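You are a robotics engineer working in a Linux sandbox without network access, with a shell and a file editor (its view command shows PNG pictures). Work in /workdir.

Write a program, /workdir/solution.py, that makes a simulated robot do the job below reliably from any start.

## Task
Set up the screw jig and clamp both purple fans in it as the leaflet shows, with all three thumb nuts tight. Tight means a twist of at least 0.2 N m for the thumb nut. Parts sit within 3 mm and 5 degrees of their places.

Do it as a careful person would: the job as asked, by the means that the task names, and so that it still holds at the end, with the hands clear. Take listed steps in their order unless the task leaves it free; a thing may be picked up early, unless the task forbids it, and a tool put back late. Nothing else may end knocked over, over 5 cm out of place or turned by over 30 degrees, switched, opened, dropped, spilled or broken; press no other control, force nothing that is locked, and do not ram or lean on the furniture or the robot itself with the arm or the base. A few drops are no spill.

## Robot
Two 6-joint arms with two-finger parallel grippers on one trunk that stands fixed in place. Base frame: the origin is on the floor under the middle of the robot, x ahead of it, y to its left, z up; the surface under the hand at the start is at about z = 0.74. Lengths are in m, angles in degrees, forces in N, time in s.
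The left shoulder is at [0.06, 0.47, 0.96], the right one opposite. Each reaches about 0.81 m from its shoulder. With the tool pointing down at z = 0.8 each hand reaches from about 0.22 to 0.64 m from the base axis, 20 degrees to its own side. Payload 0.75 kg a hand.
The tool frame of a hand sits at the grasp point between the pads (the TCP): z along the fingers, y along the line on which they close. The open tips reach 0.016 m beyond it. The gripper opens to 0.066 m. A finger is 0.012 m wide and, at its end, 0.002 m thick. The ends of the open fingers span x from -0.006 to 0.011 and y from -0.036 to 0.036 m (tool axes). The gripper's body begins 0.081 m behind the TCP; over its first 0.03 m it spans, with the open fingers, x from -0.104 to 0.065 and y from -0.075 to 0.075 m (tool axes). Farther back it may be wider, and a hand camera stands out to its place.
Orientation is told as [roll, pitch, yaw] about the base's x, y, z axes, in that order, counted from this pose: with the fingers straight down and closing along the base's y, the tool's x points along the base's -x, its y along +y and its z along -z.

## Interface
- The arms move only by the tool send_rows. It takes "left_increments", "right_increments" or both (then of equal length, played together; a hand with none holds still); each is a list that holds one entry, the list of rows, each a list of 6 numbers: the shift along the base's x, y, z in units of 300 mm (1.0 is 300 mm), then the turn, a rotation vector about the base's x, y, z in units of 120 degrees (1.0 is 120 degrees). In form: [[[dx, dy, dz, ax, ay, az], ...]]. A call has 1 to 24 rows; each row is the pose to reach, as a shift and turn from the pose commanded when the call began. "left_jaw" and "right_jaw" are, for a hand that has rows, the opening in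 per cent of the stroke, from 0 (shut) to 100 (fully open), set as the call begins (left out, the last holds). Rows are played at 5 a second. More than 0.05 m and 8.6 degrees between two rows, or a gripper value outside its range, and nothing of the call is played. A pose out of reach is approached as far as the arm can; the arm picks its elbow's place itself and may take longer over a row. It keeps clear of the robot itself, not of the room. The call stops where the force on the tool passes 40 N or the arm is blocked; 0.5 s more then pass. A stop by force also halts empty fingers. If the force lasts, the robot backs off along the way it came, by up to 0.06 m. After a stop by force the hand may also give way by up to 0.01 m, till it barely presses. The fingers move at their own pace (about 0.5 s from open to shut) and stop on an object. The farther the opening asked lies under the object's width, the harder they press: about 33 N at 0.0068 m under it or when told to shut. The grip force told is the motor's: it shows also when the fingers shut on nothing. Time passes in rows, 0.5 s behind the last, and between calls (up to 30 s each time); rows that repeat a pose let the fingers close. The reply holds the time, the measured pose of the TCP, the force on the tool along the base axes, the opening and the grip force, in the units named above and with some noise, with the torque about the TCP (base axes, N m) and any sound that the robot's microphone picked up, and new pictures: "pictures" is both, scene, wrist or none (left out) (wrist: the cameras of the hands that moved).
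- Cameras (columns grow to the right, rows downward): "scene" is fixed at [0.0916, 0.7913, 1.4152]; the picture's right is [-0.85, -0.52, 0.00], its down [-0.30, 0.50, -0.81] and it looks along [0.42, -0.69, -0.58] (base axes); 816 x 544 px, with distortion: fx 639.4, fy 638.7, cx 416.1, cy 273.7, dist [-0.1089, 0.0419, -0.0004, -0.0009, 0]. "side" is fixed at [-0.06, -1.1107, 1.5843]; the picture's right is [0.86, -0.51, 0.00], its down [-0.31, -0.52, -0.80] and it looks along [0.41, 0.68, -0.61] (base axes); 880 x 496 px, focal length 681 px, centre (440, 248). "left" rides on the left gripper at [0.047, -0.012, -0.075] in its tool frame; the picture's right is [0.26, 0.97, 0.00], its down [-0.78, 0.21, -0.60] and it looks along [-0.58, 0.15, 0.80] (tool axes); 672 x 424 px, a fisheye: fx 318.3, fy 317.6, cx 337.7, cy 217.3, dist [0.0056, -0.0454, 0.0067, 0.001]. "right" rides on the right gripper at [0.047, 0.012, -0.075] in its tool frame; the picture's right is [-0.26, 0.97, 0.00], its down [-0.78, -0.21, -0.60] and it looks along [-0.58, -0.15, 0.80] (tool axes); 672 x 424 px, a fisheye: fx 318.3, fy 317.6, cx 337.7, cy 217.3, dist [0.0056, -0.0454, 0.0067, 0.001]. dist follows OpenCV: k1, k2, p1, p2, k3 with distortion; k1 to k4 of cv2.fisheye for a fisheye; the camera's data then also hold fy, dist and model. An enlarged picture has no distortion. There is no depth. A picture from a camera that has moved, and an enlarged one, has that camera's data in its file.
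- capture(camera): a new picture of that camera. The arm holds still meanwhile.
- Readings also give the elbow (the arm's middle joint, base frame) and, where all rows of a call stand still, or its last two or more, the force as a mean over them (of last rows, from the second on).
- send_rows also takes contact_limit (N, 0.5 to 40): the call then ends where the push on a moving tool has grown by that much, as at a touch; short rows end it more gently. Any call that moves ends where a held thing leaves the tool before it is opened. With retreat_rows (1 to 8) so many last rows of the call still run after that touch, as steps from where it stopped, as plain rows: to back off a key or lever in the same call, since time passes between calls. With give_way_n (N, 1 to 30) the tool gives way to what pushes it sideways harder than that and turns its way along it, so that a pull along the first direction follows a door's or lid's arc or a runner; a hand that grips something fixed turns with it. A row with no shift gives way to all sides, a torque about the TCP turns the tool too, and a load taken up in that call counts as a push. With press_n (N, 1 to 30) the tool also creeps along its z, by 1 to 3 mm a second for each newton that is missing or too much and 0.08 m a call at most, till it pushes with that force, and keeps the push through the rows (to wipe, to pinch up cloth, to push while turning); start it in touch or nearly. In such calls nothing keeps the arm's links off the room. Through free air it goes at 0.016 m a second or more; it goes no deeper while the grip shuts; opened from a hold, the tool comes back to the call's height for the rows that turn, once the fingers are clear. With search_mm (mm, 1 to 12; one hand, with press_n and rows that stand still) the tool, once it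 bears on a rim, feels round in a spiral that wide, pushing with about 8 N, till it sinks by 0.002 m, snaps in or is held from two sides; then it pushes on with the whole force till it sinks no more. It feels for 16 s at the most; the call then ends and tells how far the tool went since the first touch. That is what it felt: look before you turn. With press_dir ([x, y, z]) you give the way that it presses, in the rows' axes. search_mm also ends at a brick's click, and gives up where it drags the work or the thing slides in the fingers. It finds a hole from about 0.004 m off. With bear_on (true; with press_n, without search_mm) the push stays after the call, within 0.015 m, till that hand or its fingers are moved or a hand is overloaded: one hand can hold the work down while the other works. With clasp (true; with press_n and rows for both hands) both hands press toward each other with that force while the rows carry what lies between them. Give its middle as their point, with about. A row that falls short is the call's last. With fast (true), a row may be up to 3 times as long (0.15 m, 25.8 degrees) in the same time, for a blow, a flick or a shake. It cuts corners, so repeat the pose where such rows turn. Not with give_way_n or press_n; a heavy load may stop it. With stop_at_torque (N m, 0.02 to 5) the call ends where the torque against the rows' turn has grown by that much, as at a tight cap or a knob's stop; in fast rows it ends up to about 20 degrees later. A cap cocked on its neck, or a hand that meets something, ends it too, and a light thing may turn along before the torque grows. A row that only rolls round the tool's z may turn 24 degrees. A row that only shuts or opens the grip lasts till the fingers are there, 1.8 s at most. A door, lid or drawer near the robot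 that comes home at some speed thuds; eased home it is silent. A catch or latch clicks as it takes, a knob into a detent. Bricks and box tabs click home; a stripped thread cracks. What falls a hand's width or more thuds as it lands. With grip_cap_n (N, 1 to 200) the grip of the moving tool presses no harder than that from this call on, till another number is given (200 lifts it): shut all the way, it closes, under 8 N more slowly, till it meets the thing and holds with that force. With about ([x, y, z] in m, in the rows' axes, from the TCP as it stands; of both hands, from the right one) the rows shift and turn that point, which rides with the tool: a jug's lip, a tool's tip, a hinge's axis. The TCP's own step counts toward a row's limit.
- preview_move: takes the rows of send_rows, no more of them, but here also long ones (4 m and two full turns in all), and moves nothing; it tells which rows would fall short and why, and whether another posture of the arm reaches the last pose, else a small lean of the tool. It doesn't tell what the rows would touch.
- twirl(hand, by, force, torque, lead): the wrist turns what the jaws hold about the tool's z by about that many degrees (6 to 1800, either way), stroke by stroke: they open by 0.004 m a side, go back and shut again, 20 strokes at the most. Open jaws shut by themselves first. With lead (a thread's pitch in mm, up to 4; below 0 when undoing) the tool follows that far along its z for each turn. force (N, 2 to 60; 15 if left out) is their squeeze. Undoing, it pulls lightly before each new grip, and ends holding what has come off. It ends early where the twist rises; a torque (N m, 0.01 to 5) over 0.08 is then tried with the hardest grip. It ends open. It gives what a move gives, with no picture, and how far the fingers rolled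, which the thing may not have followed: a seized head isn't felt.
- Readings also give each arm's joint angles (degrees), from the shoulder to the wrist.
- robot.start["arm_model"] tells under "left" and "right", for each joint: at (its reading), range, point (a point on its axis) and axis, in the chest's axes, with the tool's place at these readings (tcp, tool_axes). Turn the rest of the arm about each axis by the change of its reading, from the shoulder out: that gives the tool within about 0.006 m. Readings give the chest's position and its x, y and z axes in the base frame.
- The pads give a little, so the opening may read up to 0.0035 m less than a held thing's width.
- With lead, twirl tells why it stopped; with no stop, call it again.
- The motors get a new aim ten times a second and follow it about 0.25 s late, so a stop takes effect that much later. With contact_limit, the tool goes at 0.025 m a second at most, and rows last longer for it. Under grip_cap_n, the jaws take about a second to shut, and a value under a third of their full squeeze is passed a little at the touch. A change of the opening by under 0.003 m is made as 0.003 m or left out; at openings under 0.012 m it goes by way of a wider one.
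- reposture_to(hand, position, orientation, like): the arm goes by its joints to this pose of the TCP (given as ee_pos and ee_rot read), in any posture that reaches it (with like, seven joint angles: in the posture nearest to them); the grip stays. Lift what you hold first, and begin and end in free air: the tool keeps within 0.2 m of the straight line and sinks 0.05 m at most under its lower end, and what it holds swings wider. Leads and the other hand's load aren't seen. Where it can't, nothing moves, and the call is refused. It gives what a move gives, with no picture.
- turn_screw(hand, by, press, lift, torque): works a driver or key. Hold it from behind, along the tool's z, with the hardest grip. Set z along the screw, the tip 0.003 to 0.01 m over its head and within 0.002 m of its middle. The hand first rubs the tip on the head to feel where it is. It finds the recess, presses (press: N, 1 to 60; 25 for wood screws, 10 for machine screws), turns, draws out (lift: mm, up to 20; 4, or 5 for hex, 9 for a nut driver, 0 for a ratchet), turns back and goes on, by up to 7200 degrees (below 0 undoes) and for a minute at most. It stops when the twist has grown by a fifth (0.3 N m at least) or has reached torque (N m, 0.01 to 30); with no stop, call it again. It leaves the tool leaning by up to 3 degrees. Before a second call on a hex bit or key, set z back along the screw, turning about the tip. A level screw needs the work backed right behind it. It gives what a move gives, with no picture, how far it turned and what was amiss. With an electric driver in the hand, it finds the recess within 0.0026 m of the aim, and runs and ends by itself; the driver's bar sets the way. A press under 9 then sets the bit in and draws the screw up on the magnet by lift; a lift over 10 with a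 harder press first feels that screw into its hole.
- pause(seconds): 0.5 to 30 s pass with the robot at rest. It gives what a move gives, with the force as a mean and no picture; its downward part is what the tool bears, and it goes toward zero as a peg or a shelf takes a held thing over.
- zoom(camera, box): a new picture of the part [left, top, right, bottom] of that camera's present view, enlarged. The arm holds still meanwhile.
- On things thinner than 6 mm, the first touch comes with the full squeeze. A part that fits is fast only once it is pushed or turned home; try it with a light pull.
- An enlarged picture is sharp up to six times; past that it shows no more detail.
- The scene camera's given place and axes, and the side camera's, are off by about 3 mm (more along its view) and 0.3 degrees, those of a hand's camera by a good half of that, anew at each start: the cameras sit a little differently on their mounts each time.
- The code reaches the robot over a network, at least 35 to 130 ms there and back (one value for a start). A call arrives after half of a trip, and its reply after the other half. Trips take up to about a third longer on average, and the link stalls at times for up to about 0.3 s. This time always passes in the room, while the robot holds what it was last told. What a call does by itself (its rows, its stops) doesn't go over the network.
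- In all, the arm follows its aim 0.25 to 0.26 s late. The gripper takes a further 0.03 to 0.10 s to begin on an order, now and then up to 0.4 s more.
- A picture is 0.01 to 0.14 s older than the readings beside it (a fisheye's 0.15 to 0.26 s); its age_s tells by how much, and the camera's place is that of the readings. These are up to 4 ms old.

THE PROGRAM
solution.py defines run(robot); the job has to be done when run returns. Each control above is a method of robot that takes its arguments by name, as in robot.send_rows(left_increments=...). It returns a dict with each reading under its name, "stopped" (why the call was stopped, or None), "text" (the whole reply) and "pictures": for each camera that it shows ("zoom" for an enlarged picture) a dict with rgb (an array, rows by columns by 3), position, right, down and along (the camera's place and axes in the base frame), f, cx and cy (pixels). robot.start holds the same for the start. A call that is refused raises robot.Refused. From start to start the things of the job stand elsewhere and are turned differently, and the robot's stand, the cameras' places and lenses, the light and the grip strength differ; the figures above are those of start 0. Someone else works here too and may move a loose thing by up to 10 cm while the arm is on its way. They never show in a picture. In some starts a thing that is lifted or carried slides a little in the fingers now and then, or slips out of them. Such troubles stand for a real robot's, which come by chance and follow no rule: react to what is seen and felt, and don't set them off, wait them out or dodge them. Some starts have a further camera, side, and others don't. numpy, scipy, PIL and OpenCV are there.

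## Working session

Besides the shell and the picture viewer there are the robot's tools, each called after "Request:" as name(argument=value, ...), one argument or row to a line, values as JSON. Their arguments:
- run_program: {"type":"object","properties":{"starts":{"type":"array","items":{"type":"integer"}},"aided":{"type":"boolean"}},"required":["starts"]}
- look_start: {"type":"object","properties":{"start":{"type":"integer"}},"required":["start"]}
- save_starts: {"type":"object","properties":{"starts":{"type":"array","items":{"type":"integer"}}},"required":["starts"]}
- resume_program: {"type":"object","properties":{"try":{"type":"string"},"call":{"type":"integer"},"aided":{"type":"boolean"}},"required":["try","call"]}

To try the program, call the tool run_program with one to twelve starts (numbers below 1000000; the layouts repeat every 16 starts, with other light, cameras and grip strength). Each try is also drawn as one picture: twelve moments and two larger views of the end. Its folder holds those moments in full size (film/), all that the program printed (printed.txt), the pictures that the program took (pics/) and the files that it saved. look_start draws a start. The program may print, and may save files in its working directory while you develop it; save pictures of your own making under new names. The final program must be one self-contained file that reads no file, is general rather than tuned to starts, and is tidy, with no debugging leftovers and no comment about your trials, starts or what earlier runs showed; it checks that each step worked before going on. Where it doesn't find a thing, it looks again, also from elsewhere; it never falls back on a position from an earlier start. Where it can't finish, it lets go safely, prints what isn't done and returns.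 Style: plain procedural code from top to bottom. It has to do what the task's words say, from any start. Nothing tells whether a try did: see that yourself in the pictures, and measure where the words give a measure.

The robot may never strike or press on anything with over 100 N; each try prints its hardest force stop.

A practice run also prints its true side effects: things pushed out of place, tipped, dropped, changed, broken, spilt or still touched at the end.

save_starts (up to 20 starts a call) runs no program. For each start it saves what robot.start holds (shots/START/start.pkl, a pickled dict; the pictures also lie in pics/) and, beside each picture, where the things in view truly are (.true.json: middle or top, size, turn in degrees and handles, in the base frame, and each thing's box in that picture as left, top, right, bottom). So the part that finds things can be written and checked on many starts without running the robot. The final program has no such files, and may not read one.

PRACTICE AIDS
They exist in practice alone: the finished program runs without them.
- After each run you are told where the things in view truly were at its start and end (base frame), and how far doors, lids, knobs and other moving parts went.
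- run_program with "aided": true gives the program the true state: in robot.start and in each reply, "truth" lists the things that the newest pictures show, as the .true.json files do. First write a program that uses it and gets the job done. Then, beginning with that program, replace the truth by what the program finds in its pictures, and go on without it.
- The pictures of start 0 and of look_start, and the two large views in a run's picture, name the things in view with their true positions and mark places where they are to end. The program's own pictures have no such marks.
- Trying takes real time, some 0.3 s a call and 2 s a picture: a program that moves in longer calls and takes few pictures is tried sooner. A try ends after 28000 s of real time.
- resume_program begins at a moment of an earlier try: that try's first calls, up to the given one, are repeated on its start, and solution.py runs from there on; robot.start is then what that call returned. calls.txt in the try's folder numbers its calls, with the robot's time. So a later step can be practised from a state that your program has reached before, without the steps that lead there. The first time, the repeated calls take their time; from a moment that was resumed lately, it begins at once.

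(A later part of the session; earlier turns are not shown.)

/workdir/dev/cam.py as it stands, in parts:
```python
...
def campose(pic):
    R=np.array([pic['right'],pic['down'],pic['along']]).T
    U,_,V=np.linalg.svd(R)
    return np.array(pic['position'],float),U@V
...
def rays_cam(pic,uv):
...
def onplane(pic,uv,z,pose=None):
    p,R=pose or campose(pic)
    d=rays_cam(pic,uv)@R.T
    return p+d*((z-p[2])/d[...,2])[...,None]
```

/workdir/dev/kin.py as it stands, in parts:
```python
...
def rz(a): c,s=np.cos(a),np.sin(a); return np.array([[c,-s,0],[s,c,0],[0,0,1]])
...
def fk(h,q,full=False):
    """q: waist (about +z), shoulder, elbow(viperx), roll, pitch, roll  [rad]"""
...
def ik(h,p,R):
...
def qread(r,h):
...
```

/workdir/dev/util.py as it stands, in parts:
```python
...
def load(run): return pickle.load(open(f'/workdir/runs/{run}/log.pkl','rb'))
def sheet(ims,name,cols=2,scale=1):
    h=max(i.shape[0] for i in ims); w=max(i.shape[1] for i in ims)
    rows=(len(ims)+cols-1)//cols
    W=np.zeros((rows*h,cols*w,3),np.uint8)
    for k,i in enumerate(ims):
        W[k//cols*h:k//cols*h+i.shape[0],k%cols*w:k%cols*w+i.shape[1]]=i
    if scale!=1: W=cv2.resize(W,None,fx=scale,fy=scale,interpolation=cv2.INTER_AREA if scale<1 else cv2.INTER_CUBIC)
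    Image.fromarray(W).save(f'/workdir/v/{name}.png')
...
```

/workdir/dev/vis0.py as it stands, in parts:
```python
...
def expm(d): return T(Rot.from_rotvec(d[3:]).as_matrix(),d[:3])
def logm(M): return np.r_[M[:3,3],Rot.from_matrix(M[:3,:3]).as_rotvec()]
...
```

View /workdir/v/a.png

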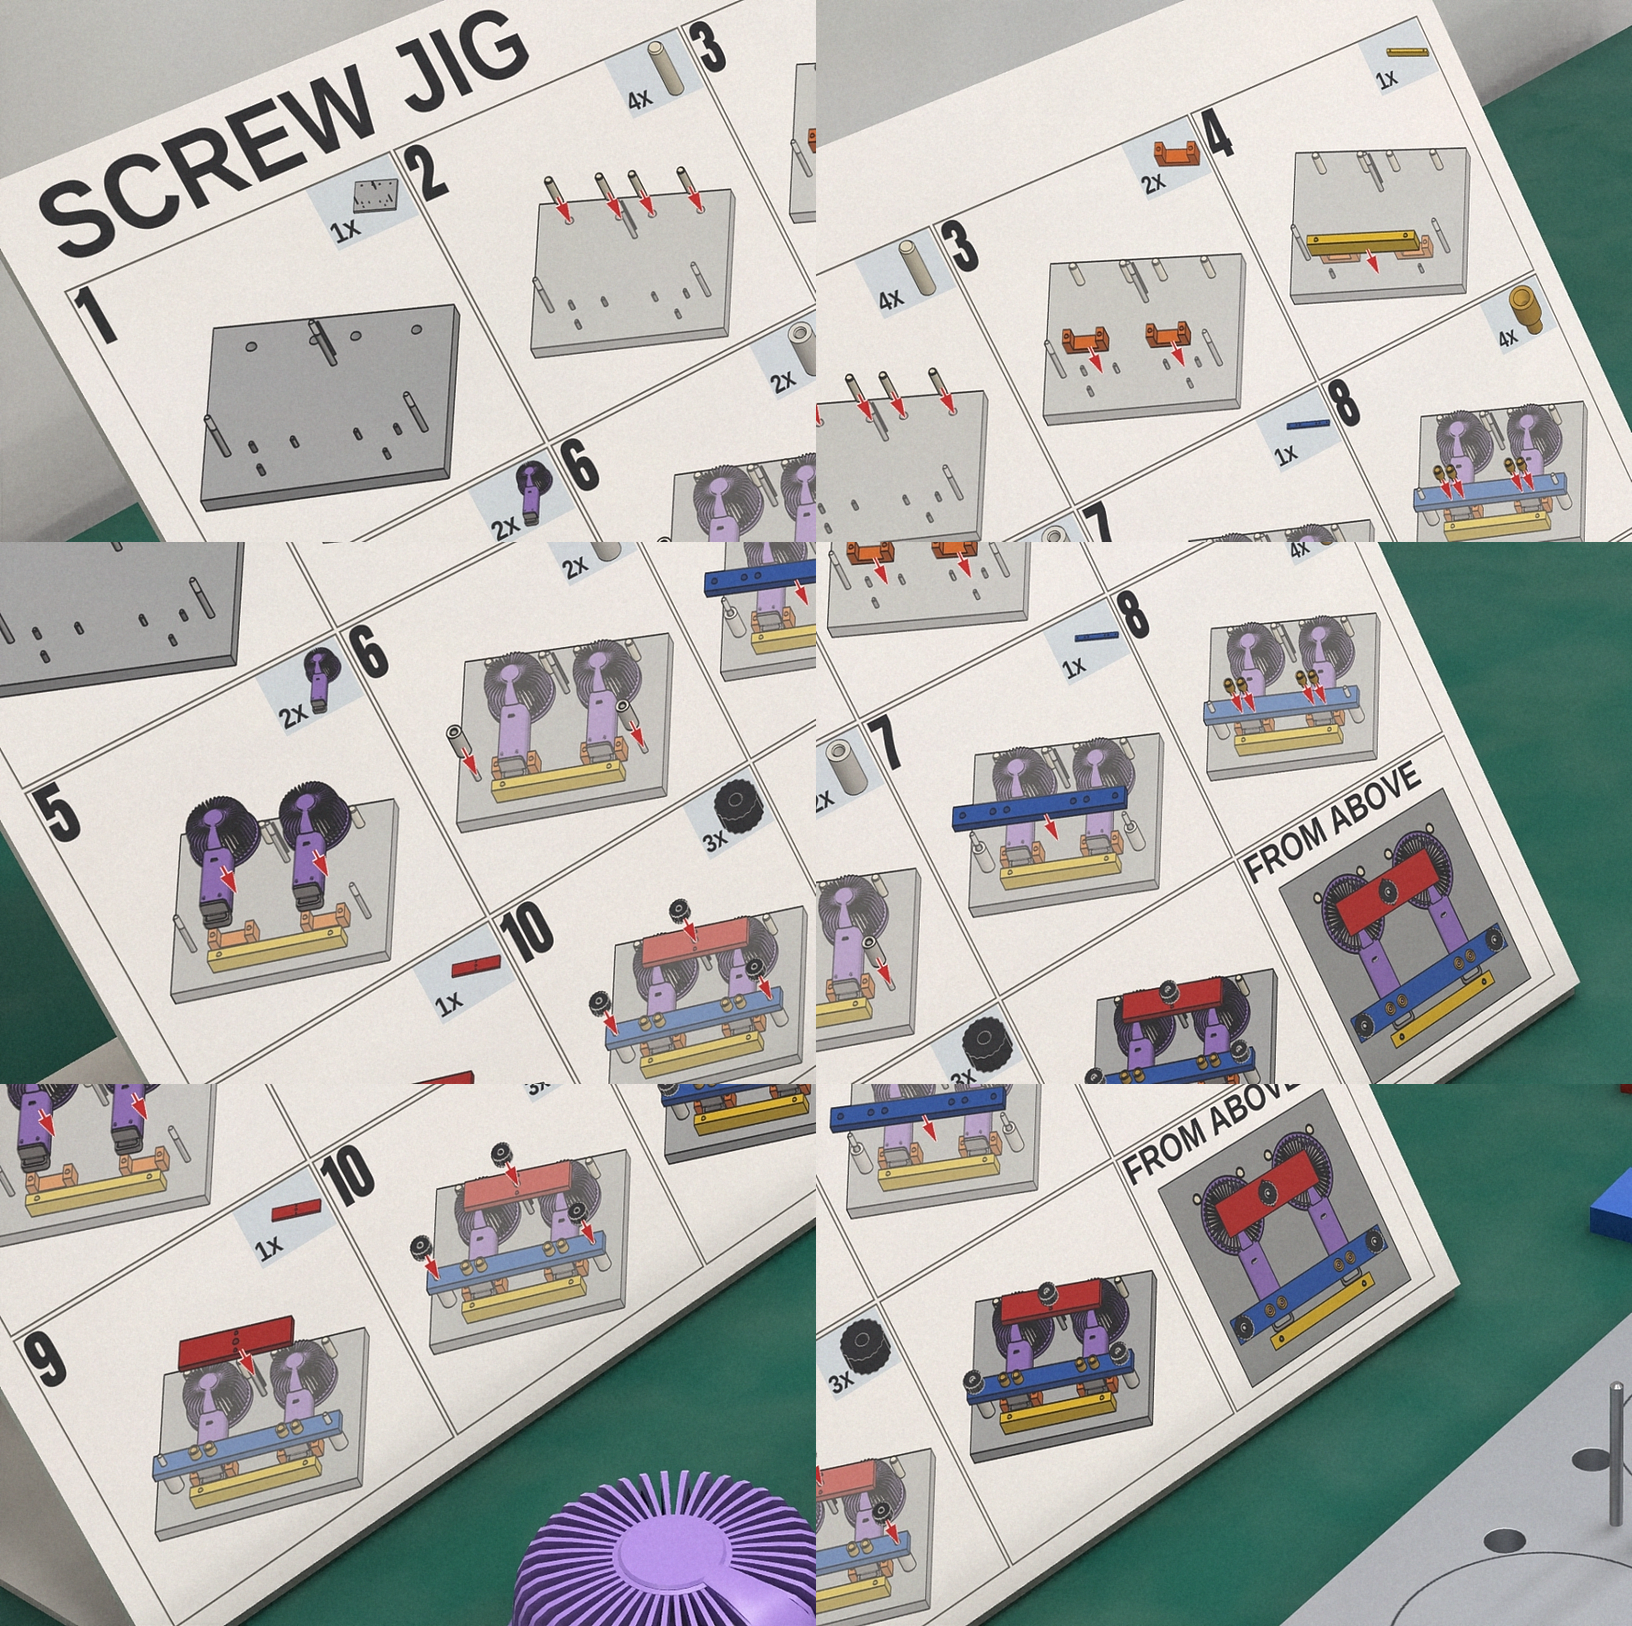

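View /workdir/v/b.png

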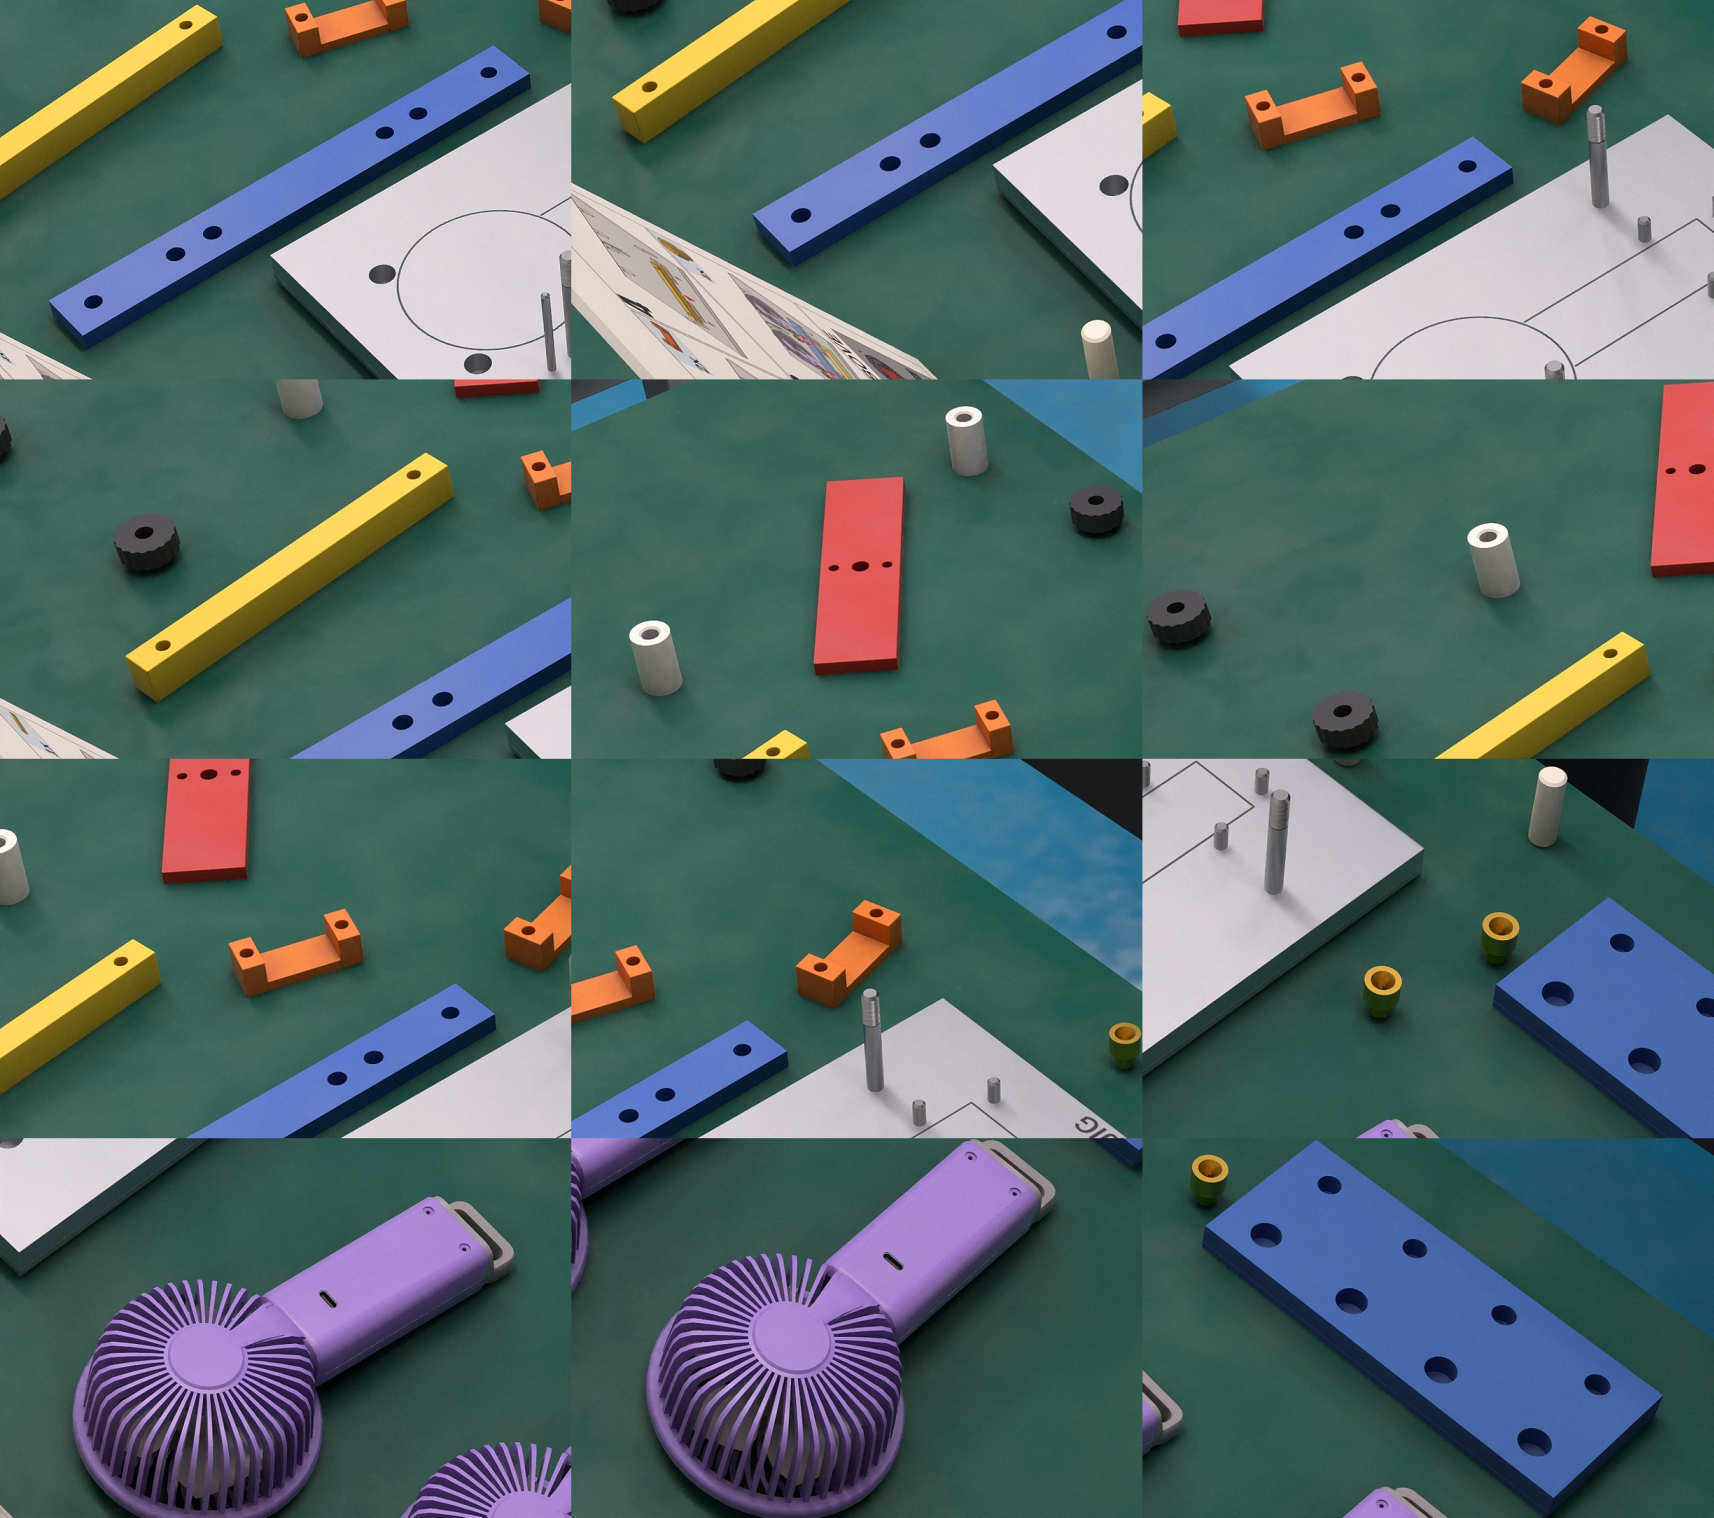

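View /workdir/v/c.png

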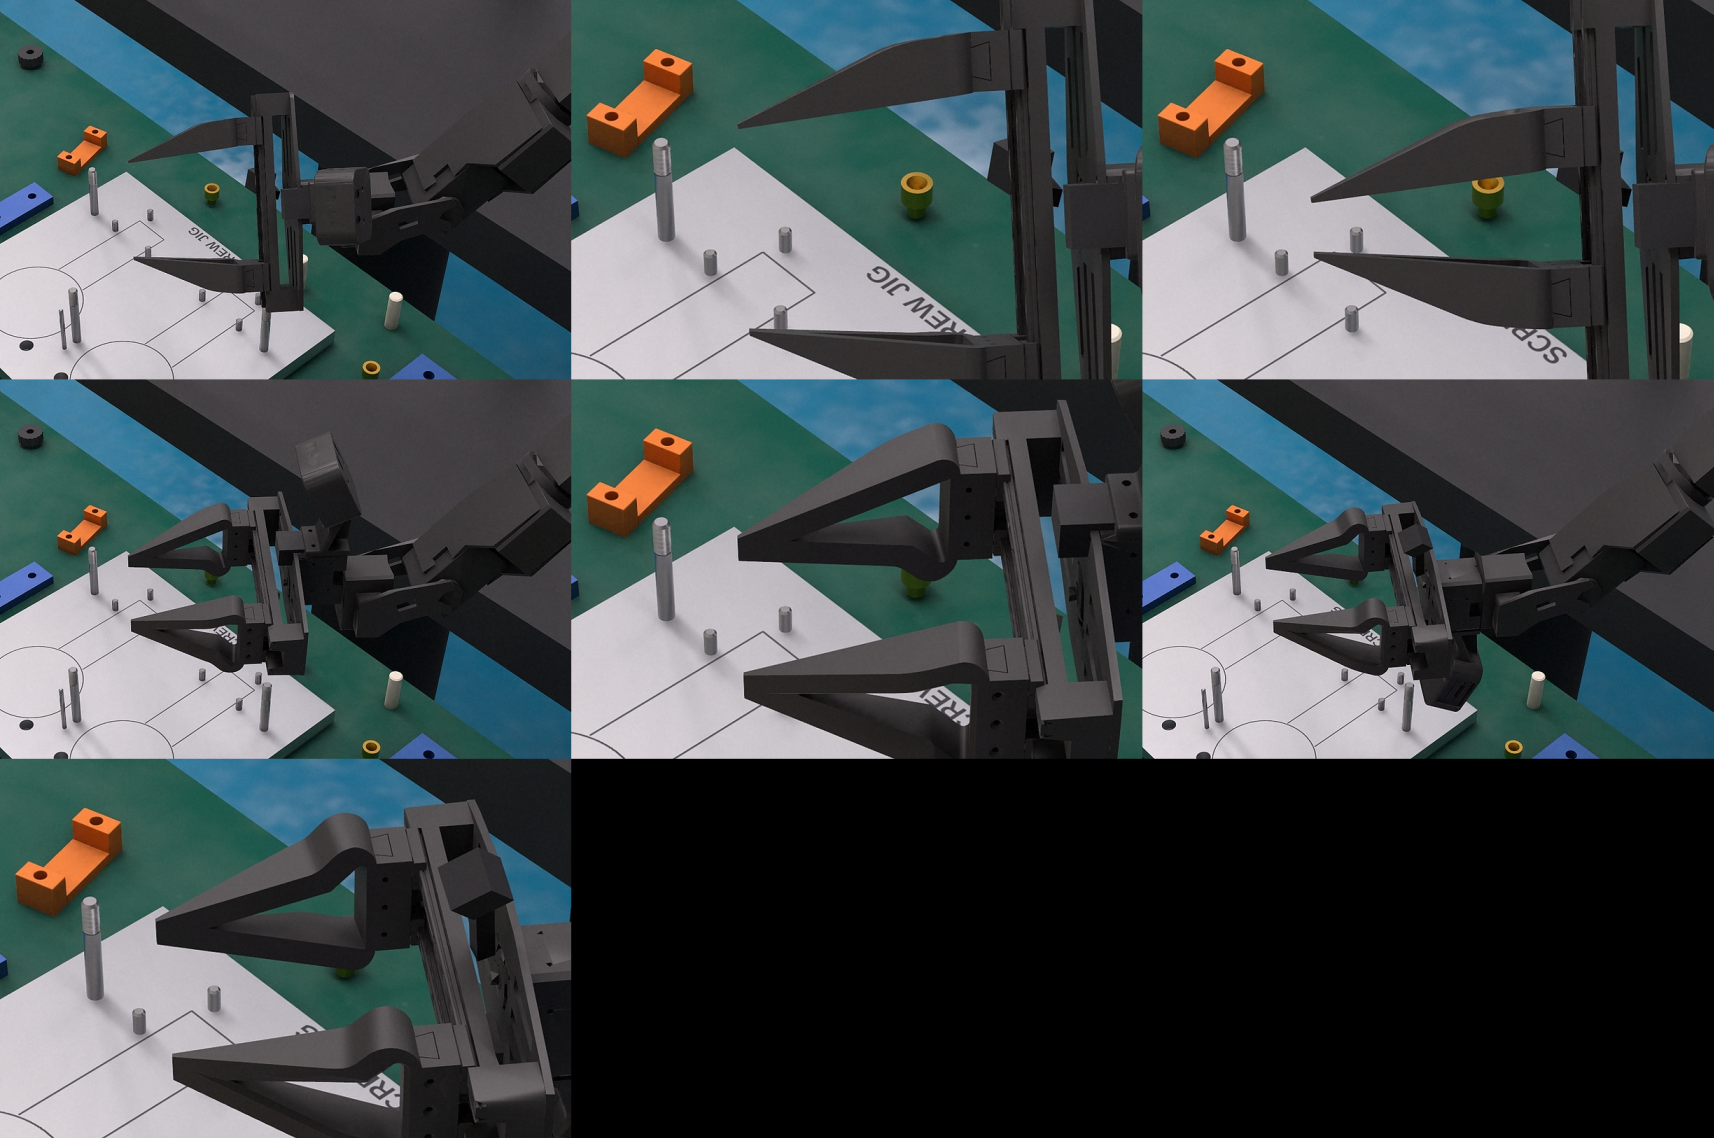

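```bash
cd /workdir; cat > /tmp/a.py <<'E'
exec(open('dev/util.py').read())
ims=[pickle.load(open(f'shots/{k}/start.pkl','rb'))['pictures'][h]['rgb'] for k in range(16) for h in (['left','right'][k%2],)]
sheet(ims,'a',4,0.66)
E
python /tmp/a.py; cat dev/m2.py dev/m3.py dev/m4.py dev/e2.py
```

```text
import sys,time; sys.path.insert(0,'dev')
from util import *
for f in ('kin','cam','vis0'): exec(open(f'dev/{f}.py').read())
np.set_printoptions(precision=1,suppress=True,linewidth=200)
rng=np.random.default_rng(0)
out=[]
for run in ('004_start0','004_start16'):
  L=load(run); PL=T(rz(-np.pi/2),[0.495,0,0.756]); ims=[]
  for d in L:
    for h,pic in d['pics'].items():
        if h not in ('left','right'): continue
        t0=time.time()
        C=camT(pic); M0=inv(C)@PL; p,R=rd(d,h)
        B=twist_basis(inv(PL)@T(None,p-0.1*R[:,2]),np.array([.007,.007,.007]),np.array([3,3,2.]))
        best=None
        for k in range(3):
            M,sc=coarse(pic,M0,plate_edges,B,rng)
            M,info=refine([pic],M,plate_edges,B,M0)
            if best is None or info['n']>best[1]['n']: best=M,info
        M,info=best
        Ct=PL@inv(M); D=Ct@inv(C)
        print(h,d['tag'][0],p*1000,'dp',(app(D,p)-p)*1000,'dr',Rot.from_matrix(D[:3,:3]).as_rotvec(degrees=True),info['n'],'%.2f %.2f %.1f'%(info['share'],info['rms'],time.time()-t0))
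        out.append((run,h,{k:v for k,v in d.items() if k!='pics'},C,Ct,info['n'],info['share']))
        ims.append(draw(pic,M,plate_edges(inv(M)[:3,3])))
        for k in list(pic):
            if k=='resp' or isinstance(k,tuple): del pic[k]
  sheet(ims[2:6],'a')
pickle.dump(out,open('dev/m2.pkl','wb'))
import sys,time; sys.path.insert(0,'dev')
from util import *
for f in ('kin','cam','vis0'): exec(open(f'dev/{f}.py').read())
np.set_printoptions(precision=1,suppress=True,linewidth=200)
out=pickle.load(open('dev/m2.pkl','rb'))
for run,h,d,C,Ct,n,share in out:
    if run!='004_start0' and h=='right': continue
    if d['tag'][0]=='jig' and run!='004_start0': continue
    p,R=rd(d,h); D=Ct@inv(C); Tt=D@T(R,p)
    q=ik(h,p,R); qt=ik(h,Tt[:3,3],Tt[:3,:3])
    dr=Rot.from_matrix(D[:3,:3]).as_rotvec(degrees=True)
    if h=='left' or d['tag'][0]!='jig': print(run[9:],h[0],np.degrees(q).round(),'dq',np.degrees(qt-q) if qt is not None else None,'arm frame',rz(q[0]).T@(Tt[:3,3]-p)*1000,rz(q[0]).T@dr)
import sys,time; sys.path.insert(0,'dev')
from util import *
for f in ('kin','cam','vis0'): exec(open(f'dev/{f}.py').read())
np.set_printoptions(precision=2,suppress=True,linewidth=200)
L=load('004_start0')
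for h in ('left','right'):
    Ms=[inv(T(*rd(d,h)[::-1]))@camT(d['pics'][h]) for d in L if h in d['pics']]
    print(h,np.mean(Ms,0).round(5).tolist(),np.std([m[:3,3] for m in Ms],0)*1000)
h='left'; prev=None
for d in L:
    if d['tag'][1]!=h: continue
    qc=ik(h,*d['cmd'][h]); q=ik(h,*rd(d,h)); qj=q_of(h,d[h+'_joint angles'])
    tau=jac(h,q).T@np.r_[d[h+'_ft_force'],d[h+'_wrist_torque']]
    if prev is not None: print(d['tag'][0][:3],'dc',np.degrees(qc-prev).round(1),'e',np.degrees(q-qc),'tau',tau[:3], np.degrees(q-qj)[1:3])
    prev=qc
def job(robot):
    rng=np.random.default_rng(1)
    for h,s in (('left',1),('right',-1)):
        o='right' if h=='left' else 'left'
        move(o,[0.25,-s*0.55,1.05],ori(0,0),'away')
        for p,yaw,tilt in [([0.42,0.05,0.90],-45,0),([0.50,0.08,0.88],-45,20),([0.52,0.0,0.89],-45,35),([0.56,0.03,0.90],-42,45),([0.45,0.10,0.90],0,0),([0.45,0.10,0.90],-90,0),([0.45,0.10,0.95],-135,0),([0.40,0.05,1.0],-45,0),([0.45,0.12,0.95],45,0),([0.40,0.05,1.0],0,0),([0.35,0.15,0.92],-45,0),([0.3,0.2,0.9],-45,15),([0.52,0.22,0.95],-80,0),([0.48,0.05,0.9],-10,25),([0.48,0.05,0.9],-80,25)]:
            p=np.array(p)*[1,s,1]
            q=ik(h,p,ori(s*yaw,tilt))
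            if q is None: print('unreach',p); continue
            move(h,p,ori(s*yaw,tilt),'view',pics='wrist',hold=2)
            if tilt in (0,35) and yaw==-45:
                for k in range(8):
                    dq=np.radians(rng.uniform(-1,1,6)*[1,1.2,1.5,2,2,2])
                    move(h,*fk(h,q+dq),'jig',hold=1,pics='wrist' if k in (2,5) else None)
        move(h,[0.25,s*0.55,1.05],ori(0,0),'away')
    log(('cap',''),robot.capture(camera='scene'))
    for cam,boxes in (('scene',[[335,220,565,373],[340,255,476,345],[400,280,536,370],[430,220,566,310],[380,222,516,312],[410,170,546,260],[500,160,636,250],[500,250,636,340],[270,305,406,395],[225,360,361,450],[365,350,501,440]]),
                      ('side',[[310,160,500,267],[315,180,461,262],[370,160,516,242],[400,215,576,314],[400,300,576,399],[300,110,446,192]])):
        for b in boxes:
            log(('zoom',cam),robot.zoom(camera=cam,box=b))
```

View /workdir/v/a.png

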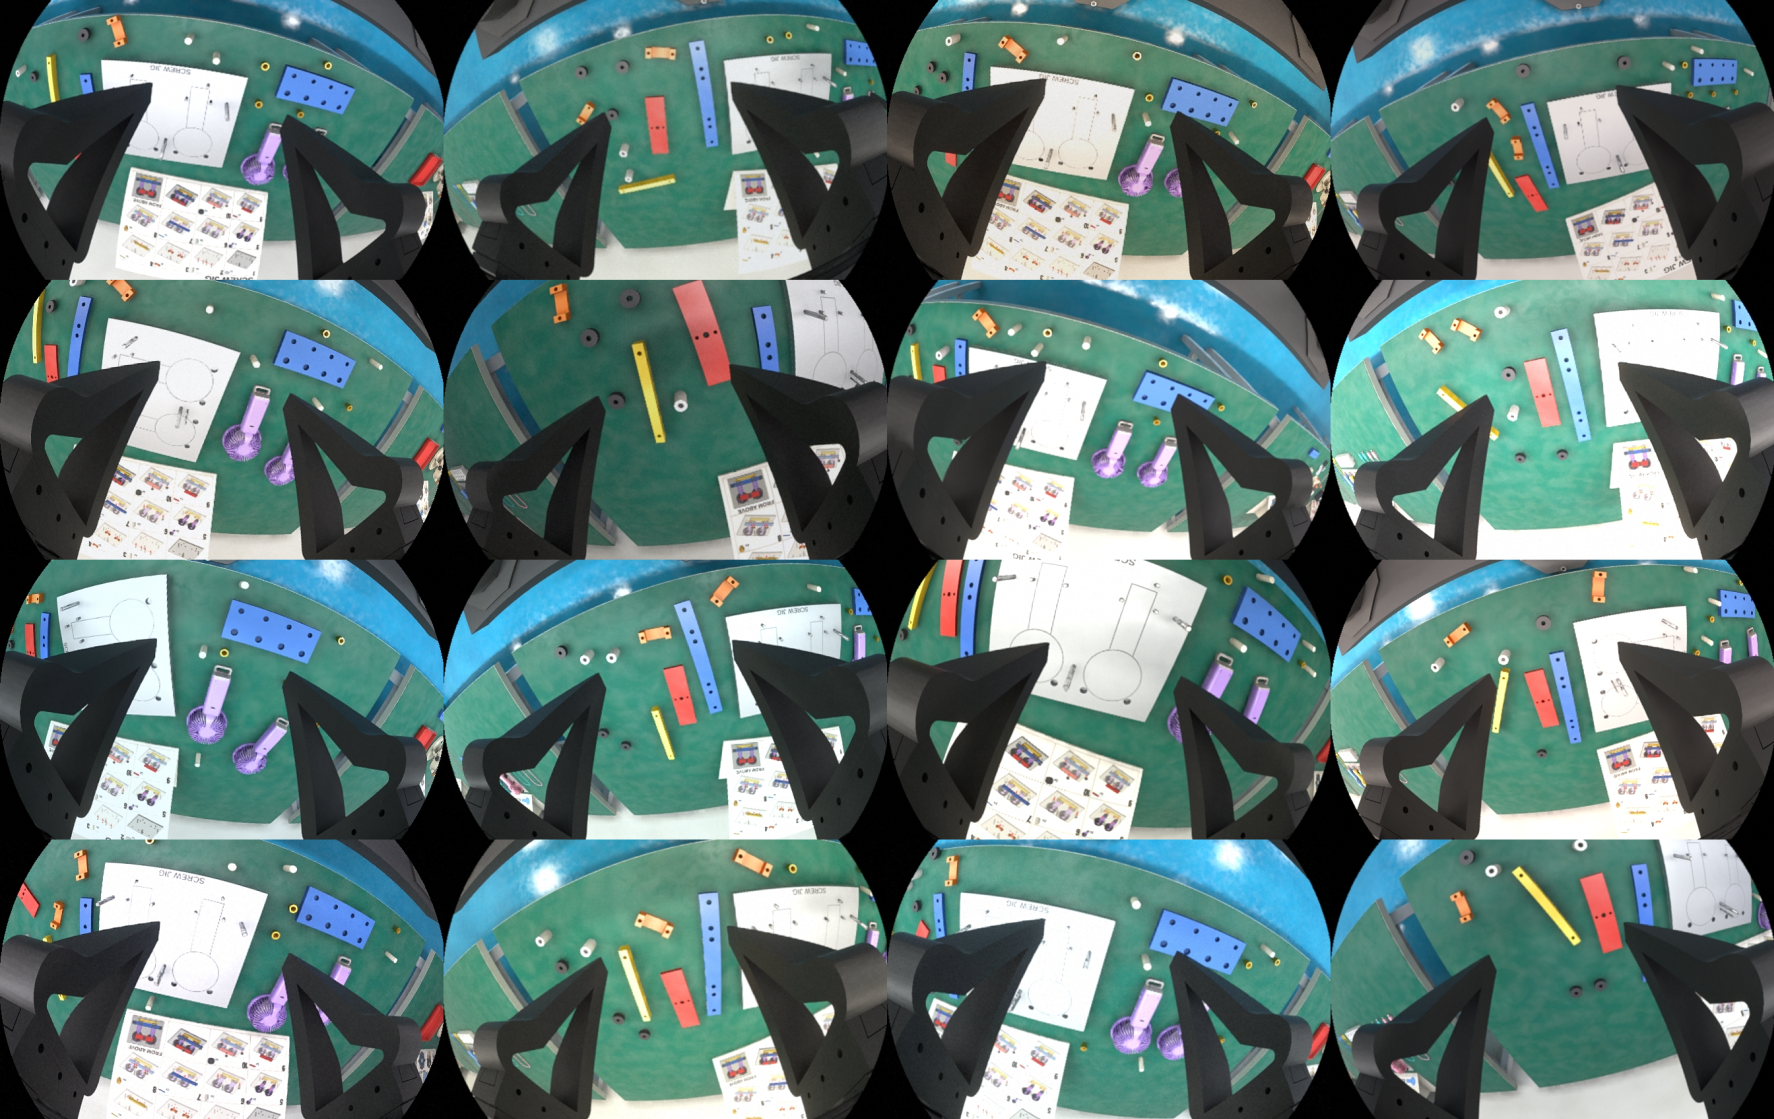

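```bash
cd /workdir; cat > dev/m9.py <<'E'
import sys,time; sys.path.insert(0,'dev')
from util import *
from scipy.optimize import least_squares
for f in ('kin','cam','vis0'): exec(open(f'dev/{f}.py').read())
np.set_printoptions(precision=2,suppress=True,linewidth=200)
out=pickle.load(open('dev/m2.pkl','rb'))
PL=T(rz(-np.pi/2),[0.495,0,0.756])
def grav(h,q):
    t,R,P,A=fk(h,q,True)
    ms=[(0.8,0.6*P[2]+0.4*P[1],2),(0.75,(P[2]+P[4])/2,3),(0.75,P[4]+0.09*R[:,2]-0.01*R[:,0],6)]
    tau=np.zeros(6)
    for m,c,n in ms: tau[:n]+=np.einsum('ij,ij->i',A[:n],np.cross(c-P[:n],[0,0,-9.81*m]))
    return tau
for run in ('004_start0','004_start16'):
  for h in ('left','right'):
    D=[(qread(d,h),C,inv(Ct)@PL,d) for r,hh,d,C,Ct,n,sh in out if r==run and hh==h and n>150]
    Ms=np.array([inv(T(*fk(h,q)[::-1]))@C for q,C,M,d in D])
    A=np.array([np.c_[np.eye(3),fk(h,q)[1].T] for q,C,M,d in D]).reshape(-1,6); s=np.linalg.lstsq(A,Ms[:,:3,3].ravel(),rcond=None)[0]
    print(run,h,len(D),'mount',s*1000,np.std(A@s-Ms[:,:3,3].ravel())*1000)
    mount=T(Rot.from_matrix(Ms[:,:3,:3]).mean().as_matrix(),s[:3])
    def model(x,q,d,mode):
        dq=np.radians(x[:6]).copy()
        if mode>=1: dq[1:5]+=np.radians(x[18:22]*grav(h,q)[1:5])
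        if mode>=2: dq+=np.radians(x[22:28]*np.clip((q-ik(h,*d['cmd'][h])-[0,0.018,0.003,0,0.005,0])/0.004,-1,1))
        if mode>=3: dq+=np.radians(x[28:34])*(q-qm)
        p,R=fk(h,q+dq); return T(R,p)@mount@expm(np.r_[x[6:9]/1000,np.radians(x[9:12])])
    qm=np.mean([a[0] for a in D],0)
    def res(x,mode,raw=False):
        P=PL@expm(np.r_[x[12:15]/1000,np.radians(x[15:18])]); r=[]
        for q,C,M,d in D:
            e=logm(inv(P)@model(x,q,d,mode)@M); r.append(np.r_[e[:3]*1000,np.degrees(e[3:])])
        if raw: return np.array(r)
        return np.r_[(np.array(r)/[.3,.3,.3,.1,.1,.1]).ravel(),x/np.r_[[3]*6,[2]*3,[.2]*3,[5,5,3,.01,.01,1],[1]*16]]
    for mode in range(4):
        x=least_squares(res,np.zeros(34),args=(mode,),loss='soft_l1').x
        print(' ',mode,'rms',res(x,mode,True).std(0),'off',x[:6],'mnt',x[6:12],'pl',x[12:15],x[17:18],x[18:[18,22,28,34][mode]])
E
python dev/m9.py
```

```text
004_start0 left 24 mount [ 47.17 -12.52 -75.63  -0.85  -0.56   0.14] 0.14955928159599788
  0 rms [0.71 0.46 0.56 0.14 0.11 0.15] off [-1.99  0.56 -0.54  4.71 -1.64  2.27] mnt [ 2.31 -0.76  2.83 -0.04  0.19  0.11] pl [0.3  2.86 2.11] [-0.64] []
  1 rms [0.71 0.45 0.56 0.14 0.1  0.15] off [-2.    0.3  -0.66  4.72 -1.63  2.27] mnt [ 2.28 -0.15  2.05  0.01  0.2   0.12] pl [-0.16  2.26  3.75] [-0.64] [ 0.01  0.09 -0.25 -0.36]
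  2 rms [0.66 0.5  0.54 0.12 0.1  0.15] off [-1.98  0.26 -0.84  4.66 -1.63  2.26] mnt [ 2.2  -0.29  2.06  0.    0.2   0.11] pl [-0.39  1.95  3.71] [-0.63] [ 0.    0.18 -0.33 -0.4  -0.03  0.01 -0.01 -0.07 -0.03 -0.01]
  3 rms [0.63 0.44 0.5  0.12 0.11 0.15] off [-2.    1.01 -0.95  4.66 -1.63  2.25] mnt [ 2.3  -0.71  2.03  0.04  0.22  0.12] pl [-0.81  1.5   4.14] [-0.62] [-0.11  0.26 -1.67 -0.66 -0.02  0.01 -0.01 -0.08 -0.03 -0.01  0.02  0.49 -0.14 -0.88 -0.15  0.03]
004_start0 right 24 mount [ 47.25  12.38 -75.57  -0.84   0.33  -1.04] 0.14744114165066313
  0 rms [0.7  0.89 0.72 0.21 0.15 0.09] off [ 1.07  0.04 -0.52 -2.16 -1.24 -0.04] mnt [ 0.19 -0.31  0.03 -0.08  0.01  0.01] pl [-2.1   4.01  5.9 ] [0.34] []
  1 rms [0.67 0.88 0.52 0.2  0.18 0.09] off [ 1.06  1.05 -2.53 -2.14 -1.45  0.01] mnt [ 0.13 -1.58  1.9  -0.12  0.01  0.  ] pl [-2.97  5.06  1.23] [0.29] [-0.08  0.57  0.42  0.04]
  2 rms [0.62 0.86 0.48 0.2  0.18 0.09] off [ 1.06  1.09 -2.38 -2.13 -1.41  0.02] mnt [ 0.23 -1.37  1.79 -0.16  0.02  0.01] pl [-3.04  5.12  1.37] [0.28] [-0.09  0.51  0.69  0.07  0.02 -0.02  0.02 -0.02 -0.01  0.01]
  3 rms [0.57 0.82 0.48 0.2  0.16 0.08] off [ 1.08  0.49 -1.   -2.14 -1.29 -0.  ] mnt [ 0.11 -1.47  1.19 -0.18  0.02  0.01] pl [-1.94  3.68  3.93] [0.32] [-0.07  0.21  0.45 -0.26  0.   -0.02  0.02  0.    0.01  0.01  0.04 -0.19 -0.35 -0.06 -0.33 -0.04]
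004_start16 left 24 mount [ 47.12 -12.56 -75.68   0.    -0.8   -0.05] 0.1291304187114673
  0 rms [0.39 0.48 0.53 0.15 0.11 0.09] off [-1.97  0.46 -0.43  4.67 -1.65  2.13] mnt [-0.41  0.49 -0.46 -0.02  0.12  0.1 ] pl [-0.02  2.42  2.4 ] [-0.63] []
  1 rms [0.39 0.45 0.53 0.14 0.1  0.09] off [-1.97  0.79 -0.26  4.68 -1.62  2.12] mnt [-0.34  1.02 -1.31 -0.03  0.11  0.1 ] pl [0.29 2.81 2.27] [-0.63] [-0.01 -0.12 -0.08 -0.22]
  2 rms [0.4  0.45 0.49 0.14 0.11 0.09] off [-1.97  0.7   0.01  4.68 -1.74  2.12] mnt [-0.33  1.08 -1.31 -0.05  0.11  0.09] pl [0.25 2.76 2.63] [-0.64] [-0.   -0.2   0.08 -0.13 -0.01 -0.    0.02 -0.01  0.18  0.03]
  3 rms [0.41 0.4  0.5  0.14 0.1  0.09] off [-2.    0.46  0.24  4.69 -1.73  2.07] mnt [-0.24  1.08 -1.5  -0.05  0.11  0.09] pl [-0.43  1.91  3.83] [-0.63] [-0.01 -0.19 -0.26 -0.29  0.02  0.    0.03  0.    0.18  0.05  0.25 -0.   -0.1  -0.16 -0.09  0.07]
004_start16 right 24 mount [ 47.13  12.33 -75.76  -0.67  -0.31  -0.98] 0.13519572999716614
  0 rms [0.81 0.57 0.85 0.19 0.13 0.1 ] off [ 1.09  0.01 -0.58 -2.16 -1.22  0.22] mnt [ 1.93  1.14 -1.87  0.14  0.06  0.03] pl [-2.43  4.19  6.9 ] [0.29] []
  1 rms [0.79 0.58 0.68 0.18 0.15 0.1 ] off [ 1.08  0.95 -2.51 -2.14 -1.51  0.25] mnt [ 1.9  -0.3   0.45  0.11  0.07  0.03] pl [-3.21  5.18  1.57] [0.25] [-0.08  0.58  0.51  0.13]
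  2 rms [0.62 0.46 0.59 0.19 0.16 0.08] off [ 1.08  1.07 -2.46 -2.16 -1.51  0.2 ] mnt [ 2.   -0.31  0.65  0.14  0.04  0.02] pl [-3.44  5.69  1.47] [0.27] [-0.09  0.53  0.48  0.17  0.07  0.    0.03  0.08  0.02  0.05]
  3 rms [0.54 0.39 0.61 0.18 0.16 0.08] off [ 1.11  0.65 -1.26 -2.17 -1.56  0.21] mnt [ 1.77 -0.83  0.44  0.1   0.06  0.03] pl [-2.52  4.4   2.32] [0.3] [-0.08  0.29  0.12  0.18  0.07  0.    0.04  0.08  0.02  0.05  0.03 -0.2  -0.31 -0.22 -0.19  0.02]
```

```bash
cd /workdir; cat > dev/m10.py <<'E'
src=open('dev/m9.py').read().split("for run in")[0]; exec(src)
for run in ('004_start16',):
  for h in ('left','right'):
    for r,hh,d,C,Ct,n,sh in out:
        if r==run and hh==h and n>150 and d['tag'][0]!='jig':
            q=qread(d,h); p,R=fk(h,q); D=Ct@inv(C); Tt=D@T(R,p); qt=ik(h,Tt[:3,3],Tt[:3,:3])
            dr=Rot.from_matrix(D[:3,:3]).as_rotvec(degrees=True)
            print(h[0],np.degrees(q).round().astype(int),'dq',np.degrees(qt-q).round(1),'arm',(rz(q[0]).T@(Tt[:3,3]-p)*1000).round(1),(rz(q[0]).T@dr).round(1),n)
E
python dev/m10.py; python -c "
import pickle
s=pickle.load(open('shots/0/start.pkl','rb')); print(s['arm_model']['left'])"
```

```text
l [-54  29 -36   0  98 -54] dq [-2.4  0.6 -0.4  4.8 -1.5  1.1] arm [ 7.5 -4.2 -2.5] [ 4.7 -1.4 -3. ] 457
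l [-49  45 -39   0  85  -4] dq [-2.3  0.1  0.6  4.9 -2.2  1. ] arm [ 5.4 -5.6 -3.6] [ 4.8 -1.6 -3.8] 386
l [-41  41 -22  -2  54   5] dq [-2.3 -0.1  0.8  5.3 -2.3  0.9] arm [ 3.7 -8.9 -1.6] [ 5.3 -1.7 -4.9] 342
l [-46  44 -29   0  41   0] dq [-2.2 -0.1  0.9  5.6 -2.4  0.8] arm [  3.2 -13.4  -0.2] [ 5.8 -1.6 -4.5] 250
l [-41  43 -21  -3  26   3] dq [-2.3 -0.   0.9  6.7 -2.5 -0.4] arm [  2.  -17.1  -0.1] [ 5.9 -1.7 -4.6] 165
l [-43  41 -32   0  81 -43] dq [-2.4  0.1  0.5  5.  -2.   1. ] arm [ 4.9 -5.2 -2.6] [ 4.9 -1.4 -4.2] 319
l [-43  41 -33  -1  83  47] dq [-2.3 -0.1  0.7  4.9 -2.2  1.1] arm [ 4.9 -5.2 -2.6] [ 4.8 -1.6 -4.2] 442
l [-43  41 -42  -1  93  92] dq [-2.3 -0.1  0.8  4.8 -2.2  1.2] arm [ 5.2 -5.2 -2.9] [ 4.7 -1.6 -3.5] 466
l [-51  42 -54  -1 102  -5] dq [-2.4  0.   0.7  4.9 -2.3  1. ] arm [ 6.3 -6.  -3.5] [ 4.8 -1.6 -2.5] 482
l [-42  38 -34   0  88 -87] dq [-2.1  0.9 -1.3  4.5 -0.5  1.4] arm [ 6.4 -3.7 -0.9] [ 4.4 -0.9 -3.8] 244
l [-51  42 -55   0 102 -51] dq [-2.3  0.   0.7  4.9 -2.1  1.1] arm [ 5.9 -5.5 -3.2] [ 4.8 -1.5 -2.5] 461
l [-48  20   2   0  71  -3] dq [-2.5  0.3  0.1  4.9 -2.   0.8] arm [ 6.3 -3.3 -2.8] [ 4.5 -1.6 -5.2] 491
l [-48   0  33   0  43  -3] dq [-2.9  0.4  0.1  5.6 -2.1 -0. ] arm [ 6.4 -5.8 -0.7] [ 4.5 -1.7 -6. ] 504
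l [-28  36 -34  -1  88  52] dq [-2.3 -0.7  1.7  5.  -2.7  1.2] arm [ 3.3 -3.7 -2.2] [ 4.9 -1.7 -3.8] 442
l [-50  38 -24  18  58 -47] dq [-2.7 -0.1  1.   6.  -2.1 -0. ] arm [  6.4 -13.    2.4] [ 5.5 -1.1 -4.9] 274
l [-40  39 -26 -19  59  47] dq [-2.3 -0.3  1.1  5.1 -2.8  1.2] arm [ 1.2 -8.  -5.7] [ 5.5 -2.2 -3.9] 336
r [39  0 -5  0 96 39] dq [ 0.8 -0.4  1.3 -1.4 -2.7  0.2] arm [ 4.7  0.1 -4.5] [-1.4 -1.8  0.5] 340
r [ 49  45 -38   0  84   4] dq [ 1.5 -0.9  1.8 -2.2 -2.6  1. ] arm [ 2.6  7.2 -0.6] [-2.1 -1.7  0.9] 387
r [ 41  41 -22   2  54  -5] dq [ 1.4 -0.8  1.6 -2.4 -2.6  0.9] arm [1.4 8.  0.6] [-2.  -1.7  1.3] 348
r [ 46  45 -30  -1  41   1] dq [ 1.4 -0.6  1.2 -2.7 -2.1  1.3] arm [ 1.5 10.7  2.6] [-1.8 -1.5  1.2] 239
r [ 41  44 -21   2  25  -2] dq [ 1.4 -0.5  1.  -3.2 -1.8  1.7] arm [ 0.6 12.1  2.9] [-1.7 -1.3  1.4] 210
r [ 44  41 -31   0  81  43] dq [ 1.4 -0.7  1.8 -2.1 -3.   0.6] arm [ 3.3  6.  -2.2] [-2.1 -2.   1.2] 314
r [ 43  41 -31   0  81 -47] dq [ 1.4 -1.1  2.2 -2.1 -2.7  0.8] arm [ 0.8  5.7 -0.8] [-2.1 -1.6  1. ] 442
r [ 43  41 -40   0  91 -92] dq [ 1.3 -1.3  2.4 -2.2 -2.5  0.7] arm [ 0.7  4.1 -0. ] [-2.2 -1.5  0.7] 451
r [ 51  42 -52   0 101   6] dq [ 1.5 -1.6  3.  -2.1 -3.2  0.9] arm [ 2.2  6.9 -0.9] [-2.  -1.8  0.2] 476
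r [ 42  38 -33   0  88  87] dq [ 1.3 -0.8  1.5 -2.1 -2.7  0.6] arm [ 4.   4.9 -0.2] [-2.1 -2.1  1. ] 247
r [ 51  43 -54   0 102  51] dq [ 1.4 -1.4  2.7 -2.1 -3.2  1. ] arm [ 3.4  5.7 -0.9] [-2.  -1.9  0. ] 474
r [48 20  2  0 70  3] dq [ 1.7 -0.2  0.7 -2.2 -2.3  1.2] arm [ 4.3  6.2 -1.7] [-2.  -1.8  1.4] 466
r [49  1 33 -1 42  4] dq [ 2.   0.   0.3 -2.6 -2.   1.7] arm [ 4.9  6.9 -0.1] [-1.6 -1.7  1.8] 490
r [ 28  37 -33   0  88 -51] dq [ 1.4 -1.5  2.7 -2.2 -2.7  1. ] arm [-0.4  4.9 -0.3] [-2.2 -1.6  0.6] 377
r [ 50  39 -24 -18  58  47] dq [ 1.8 -1.   2.2 -3.2 -2.8  2.1] arm [ 2.8 11.1  2.2] [-2.1 -2.1  1.7] 283
r [ 40  39 -25  19  58 -48] dq [ 1.3 -1.1  2.3 -2.1 -2.9  0.2] arm [-1.2  6.3 -1.3] [-2.1 -1.6  0.8] 349
{'at': [60.58, 17.7, 0.0, 67.49, 0.06, 95.49, 60.44], 'range': [[-175.0, 175.0], [-104.0, 70.0], [0.0, 0.0], [2.0, 178.0], [-175.0, 175.0], [-105.0, 126.0], [-175.0, 175.0]], 'point': [[0.06, 0.47, -0.048], [0.06, 0.47, 0.0], [0.06, 0.47, 0.0], [0.1327, 0.3411, 0.2677], [0.2306, 0.1676, 0.2845], [0.2795, 0.0808, 0.2929], [0.2788, 0.0818, 0.1881]], 'axis': [[0.0, 0.0, -1.0], [0.871, 0.4912, 0.0], [0.0, 0.0, 0.0], [0.871, 0.4912, 0.0], [-0.4895, 0.868, -0.0839], [0.8711, 0.4911, -0.001], [0.0067, -0.0099, 0.9999]], 'slides': [False, False, False, False, False, False, False], 'tcp': [0.2782, 0.0827, 0.0931], 'tool_axes': [[-1.0, 0.0017, 0.0059], [0.0017, 1.0, 0.0099], [-0.0059, 0.0099, -0.9999]]}
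```

```bash
cd /workdir; df -h . /tmp | cat; cat > /tmp/a.py <<'E'
import sys; sys.path.insert(0,'dev')
from util import *
for f in ('kin','cam','vis0'): exec(open(f'dev/{f}.py').read())
np.set_printoptions(precision=1,suppress=True,linewidth=200)
S=pickle.load(open('shots/0/start.pkl','rb'))['pictures']
def tri(obs):
    A=0;b=0
    for pic,uv in obs:
        p,R=campose(pic); d=R@rays_cam(pic,np.array(uv,float)); M=np.eye(3)-np.outer(d,d); A=A+M; b=b+M@p
    return np.linalg.solve(A,b)
P=[tri([(S['scene'],a),(S['side'],b)])*1000 for a,b in (((130,168),(475,20)),((328,91),(572,78)),((392,232),(502,205)),((224,344),(422,138)))]
print(np.array(P)); print([np.linalg.norm(P[i]-P[i-1]) for i in range(4)])
print(onplane(S['scene'],np.array([[153,304.]]),0.742)*1000,onplane(S['side'],np.array([[574,188.]]),0.742)*1000)
ims=[pickle.load(open(f'shots/{k}/start.pkl','rb'))['pictures']['side']['rgb'] for k in (2,4,5,9,13,15)]
sheet(ims,'a',2,0.9)
print(np.abs(np.array(Image.open('runs/005_start12/pics/004_zoom.png').convert('RGB')).astype(int)-load('005_start12')[4]['pics']['zoom']['rgb']).max())
E
python /tmp/a.py; cat runs/005_start12/pics/004_zoom.json; head -8 runs/005_start12/calls.txt | cut -c1-200
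```

```text
Filesystem      Size  Used Avail Use% Mounted on
/dev/vda        252G  1.8G   80G   3% /
/dev/vda        252G  1.8G   80G   3% /
[[ 879.5  299.5 1010.6]
 [ 841.9 -115.  1011.9]
 [ 695.7 -103.8  749.2]
 [ 735.9  306.1  729.4]]
[np.float64(315.86172472261165), np.float64(416.2792847626526), np.float64(300.86416357473615), np.float64(412.3388644614181)]
[[924.7 299.7 742. ]] [[ 887.6 -120.6  742. ]]
0
{"position": [0.9265, 0.6577, 1.5886], "right": [-0.7452, 0.6668, 0.0], "down": [0.4665, 0.5213, -0.7146], "along": [-0.4765, -0.5325, -0.6996], "f": 2287.0, "cx": 505.4, "cy": 170.7, "age_s": 0.112}1 2.4 s send_rows
2 4.3 s send_rows
3 4.4 s capture
4 4.5 s zoom
5 4.5 s zoom
6 4.6 s zoom
7 4.7 s zoom
8 4.7 s zoom
```

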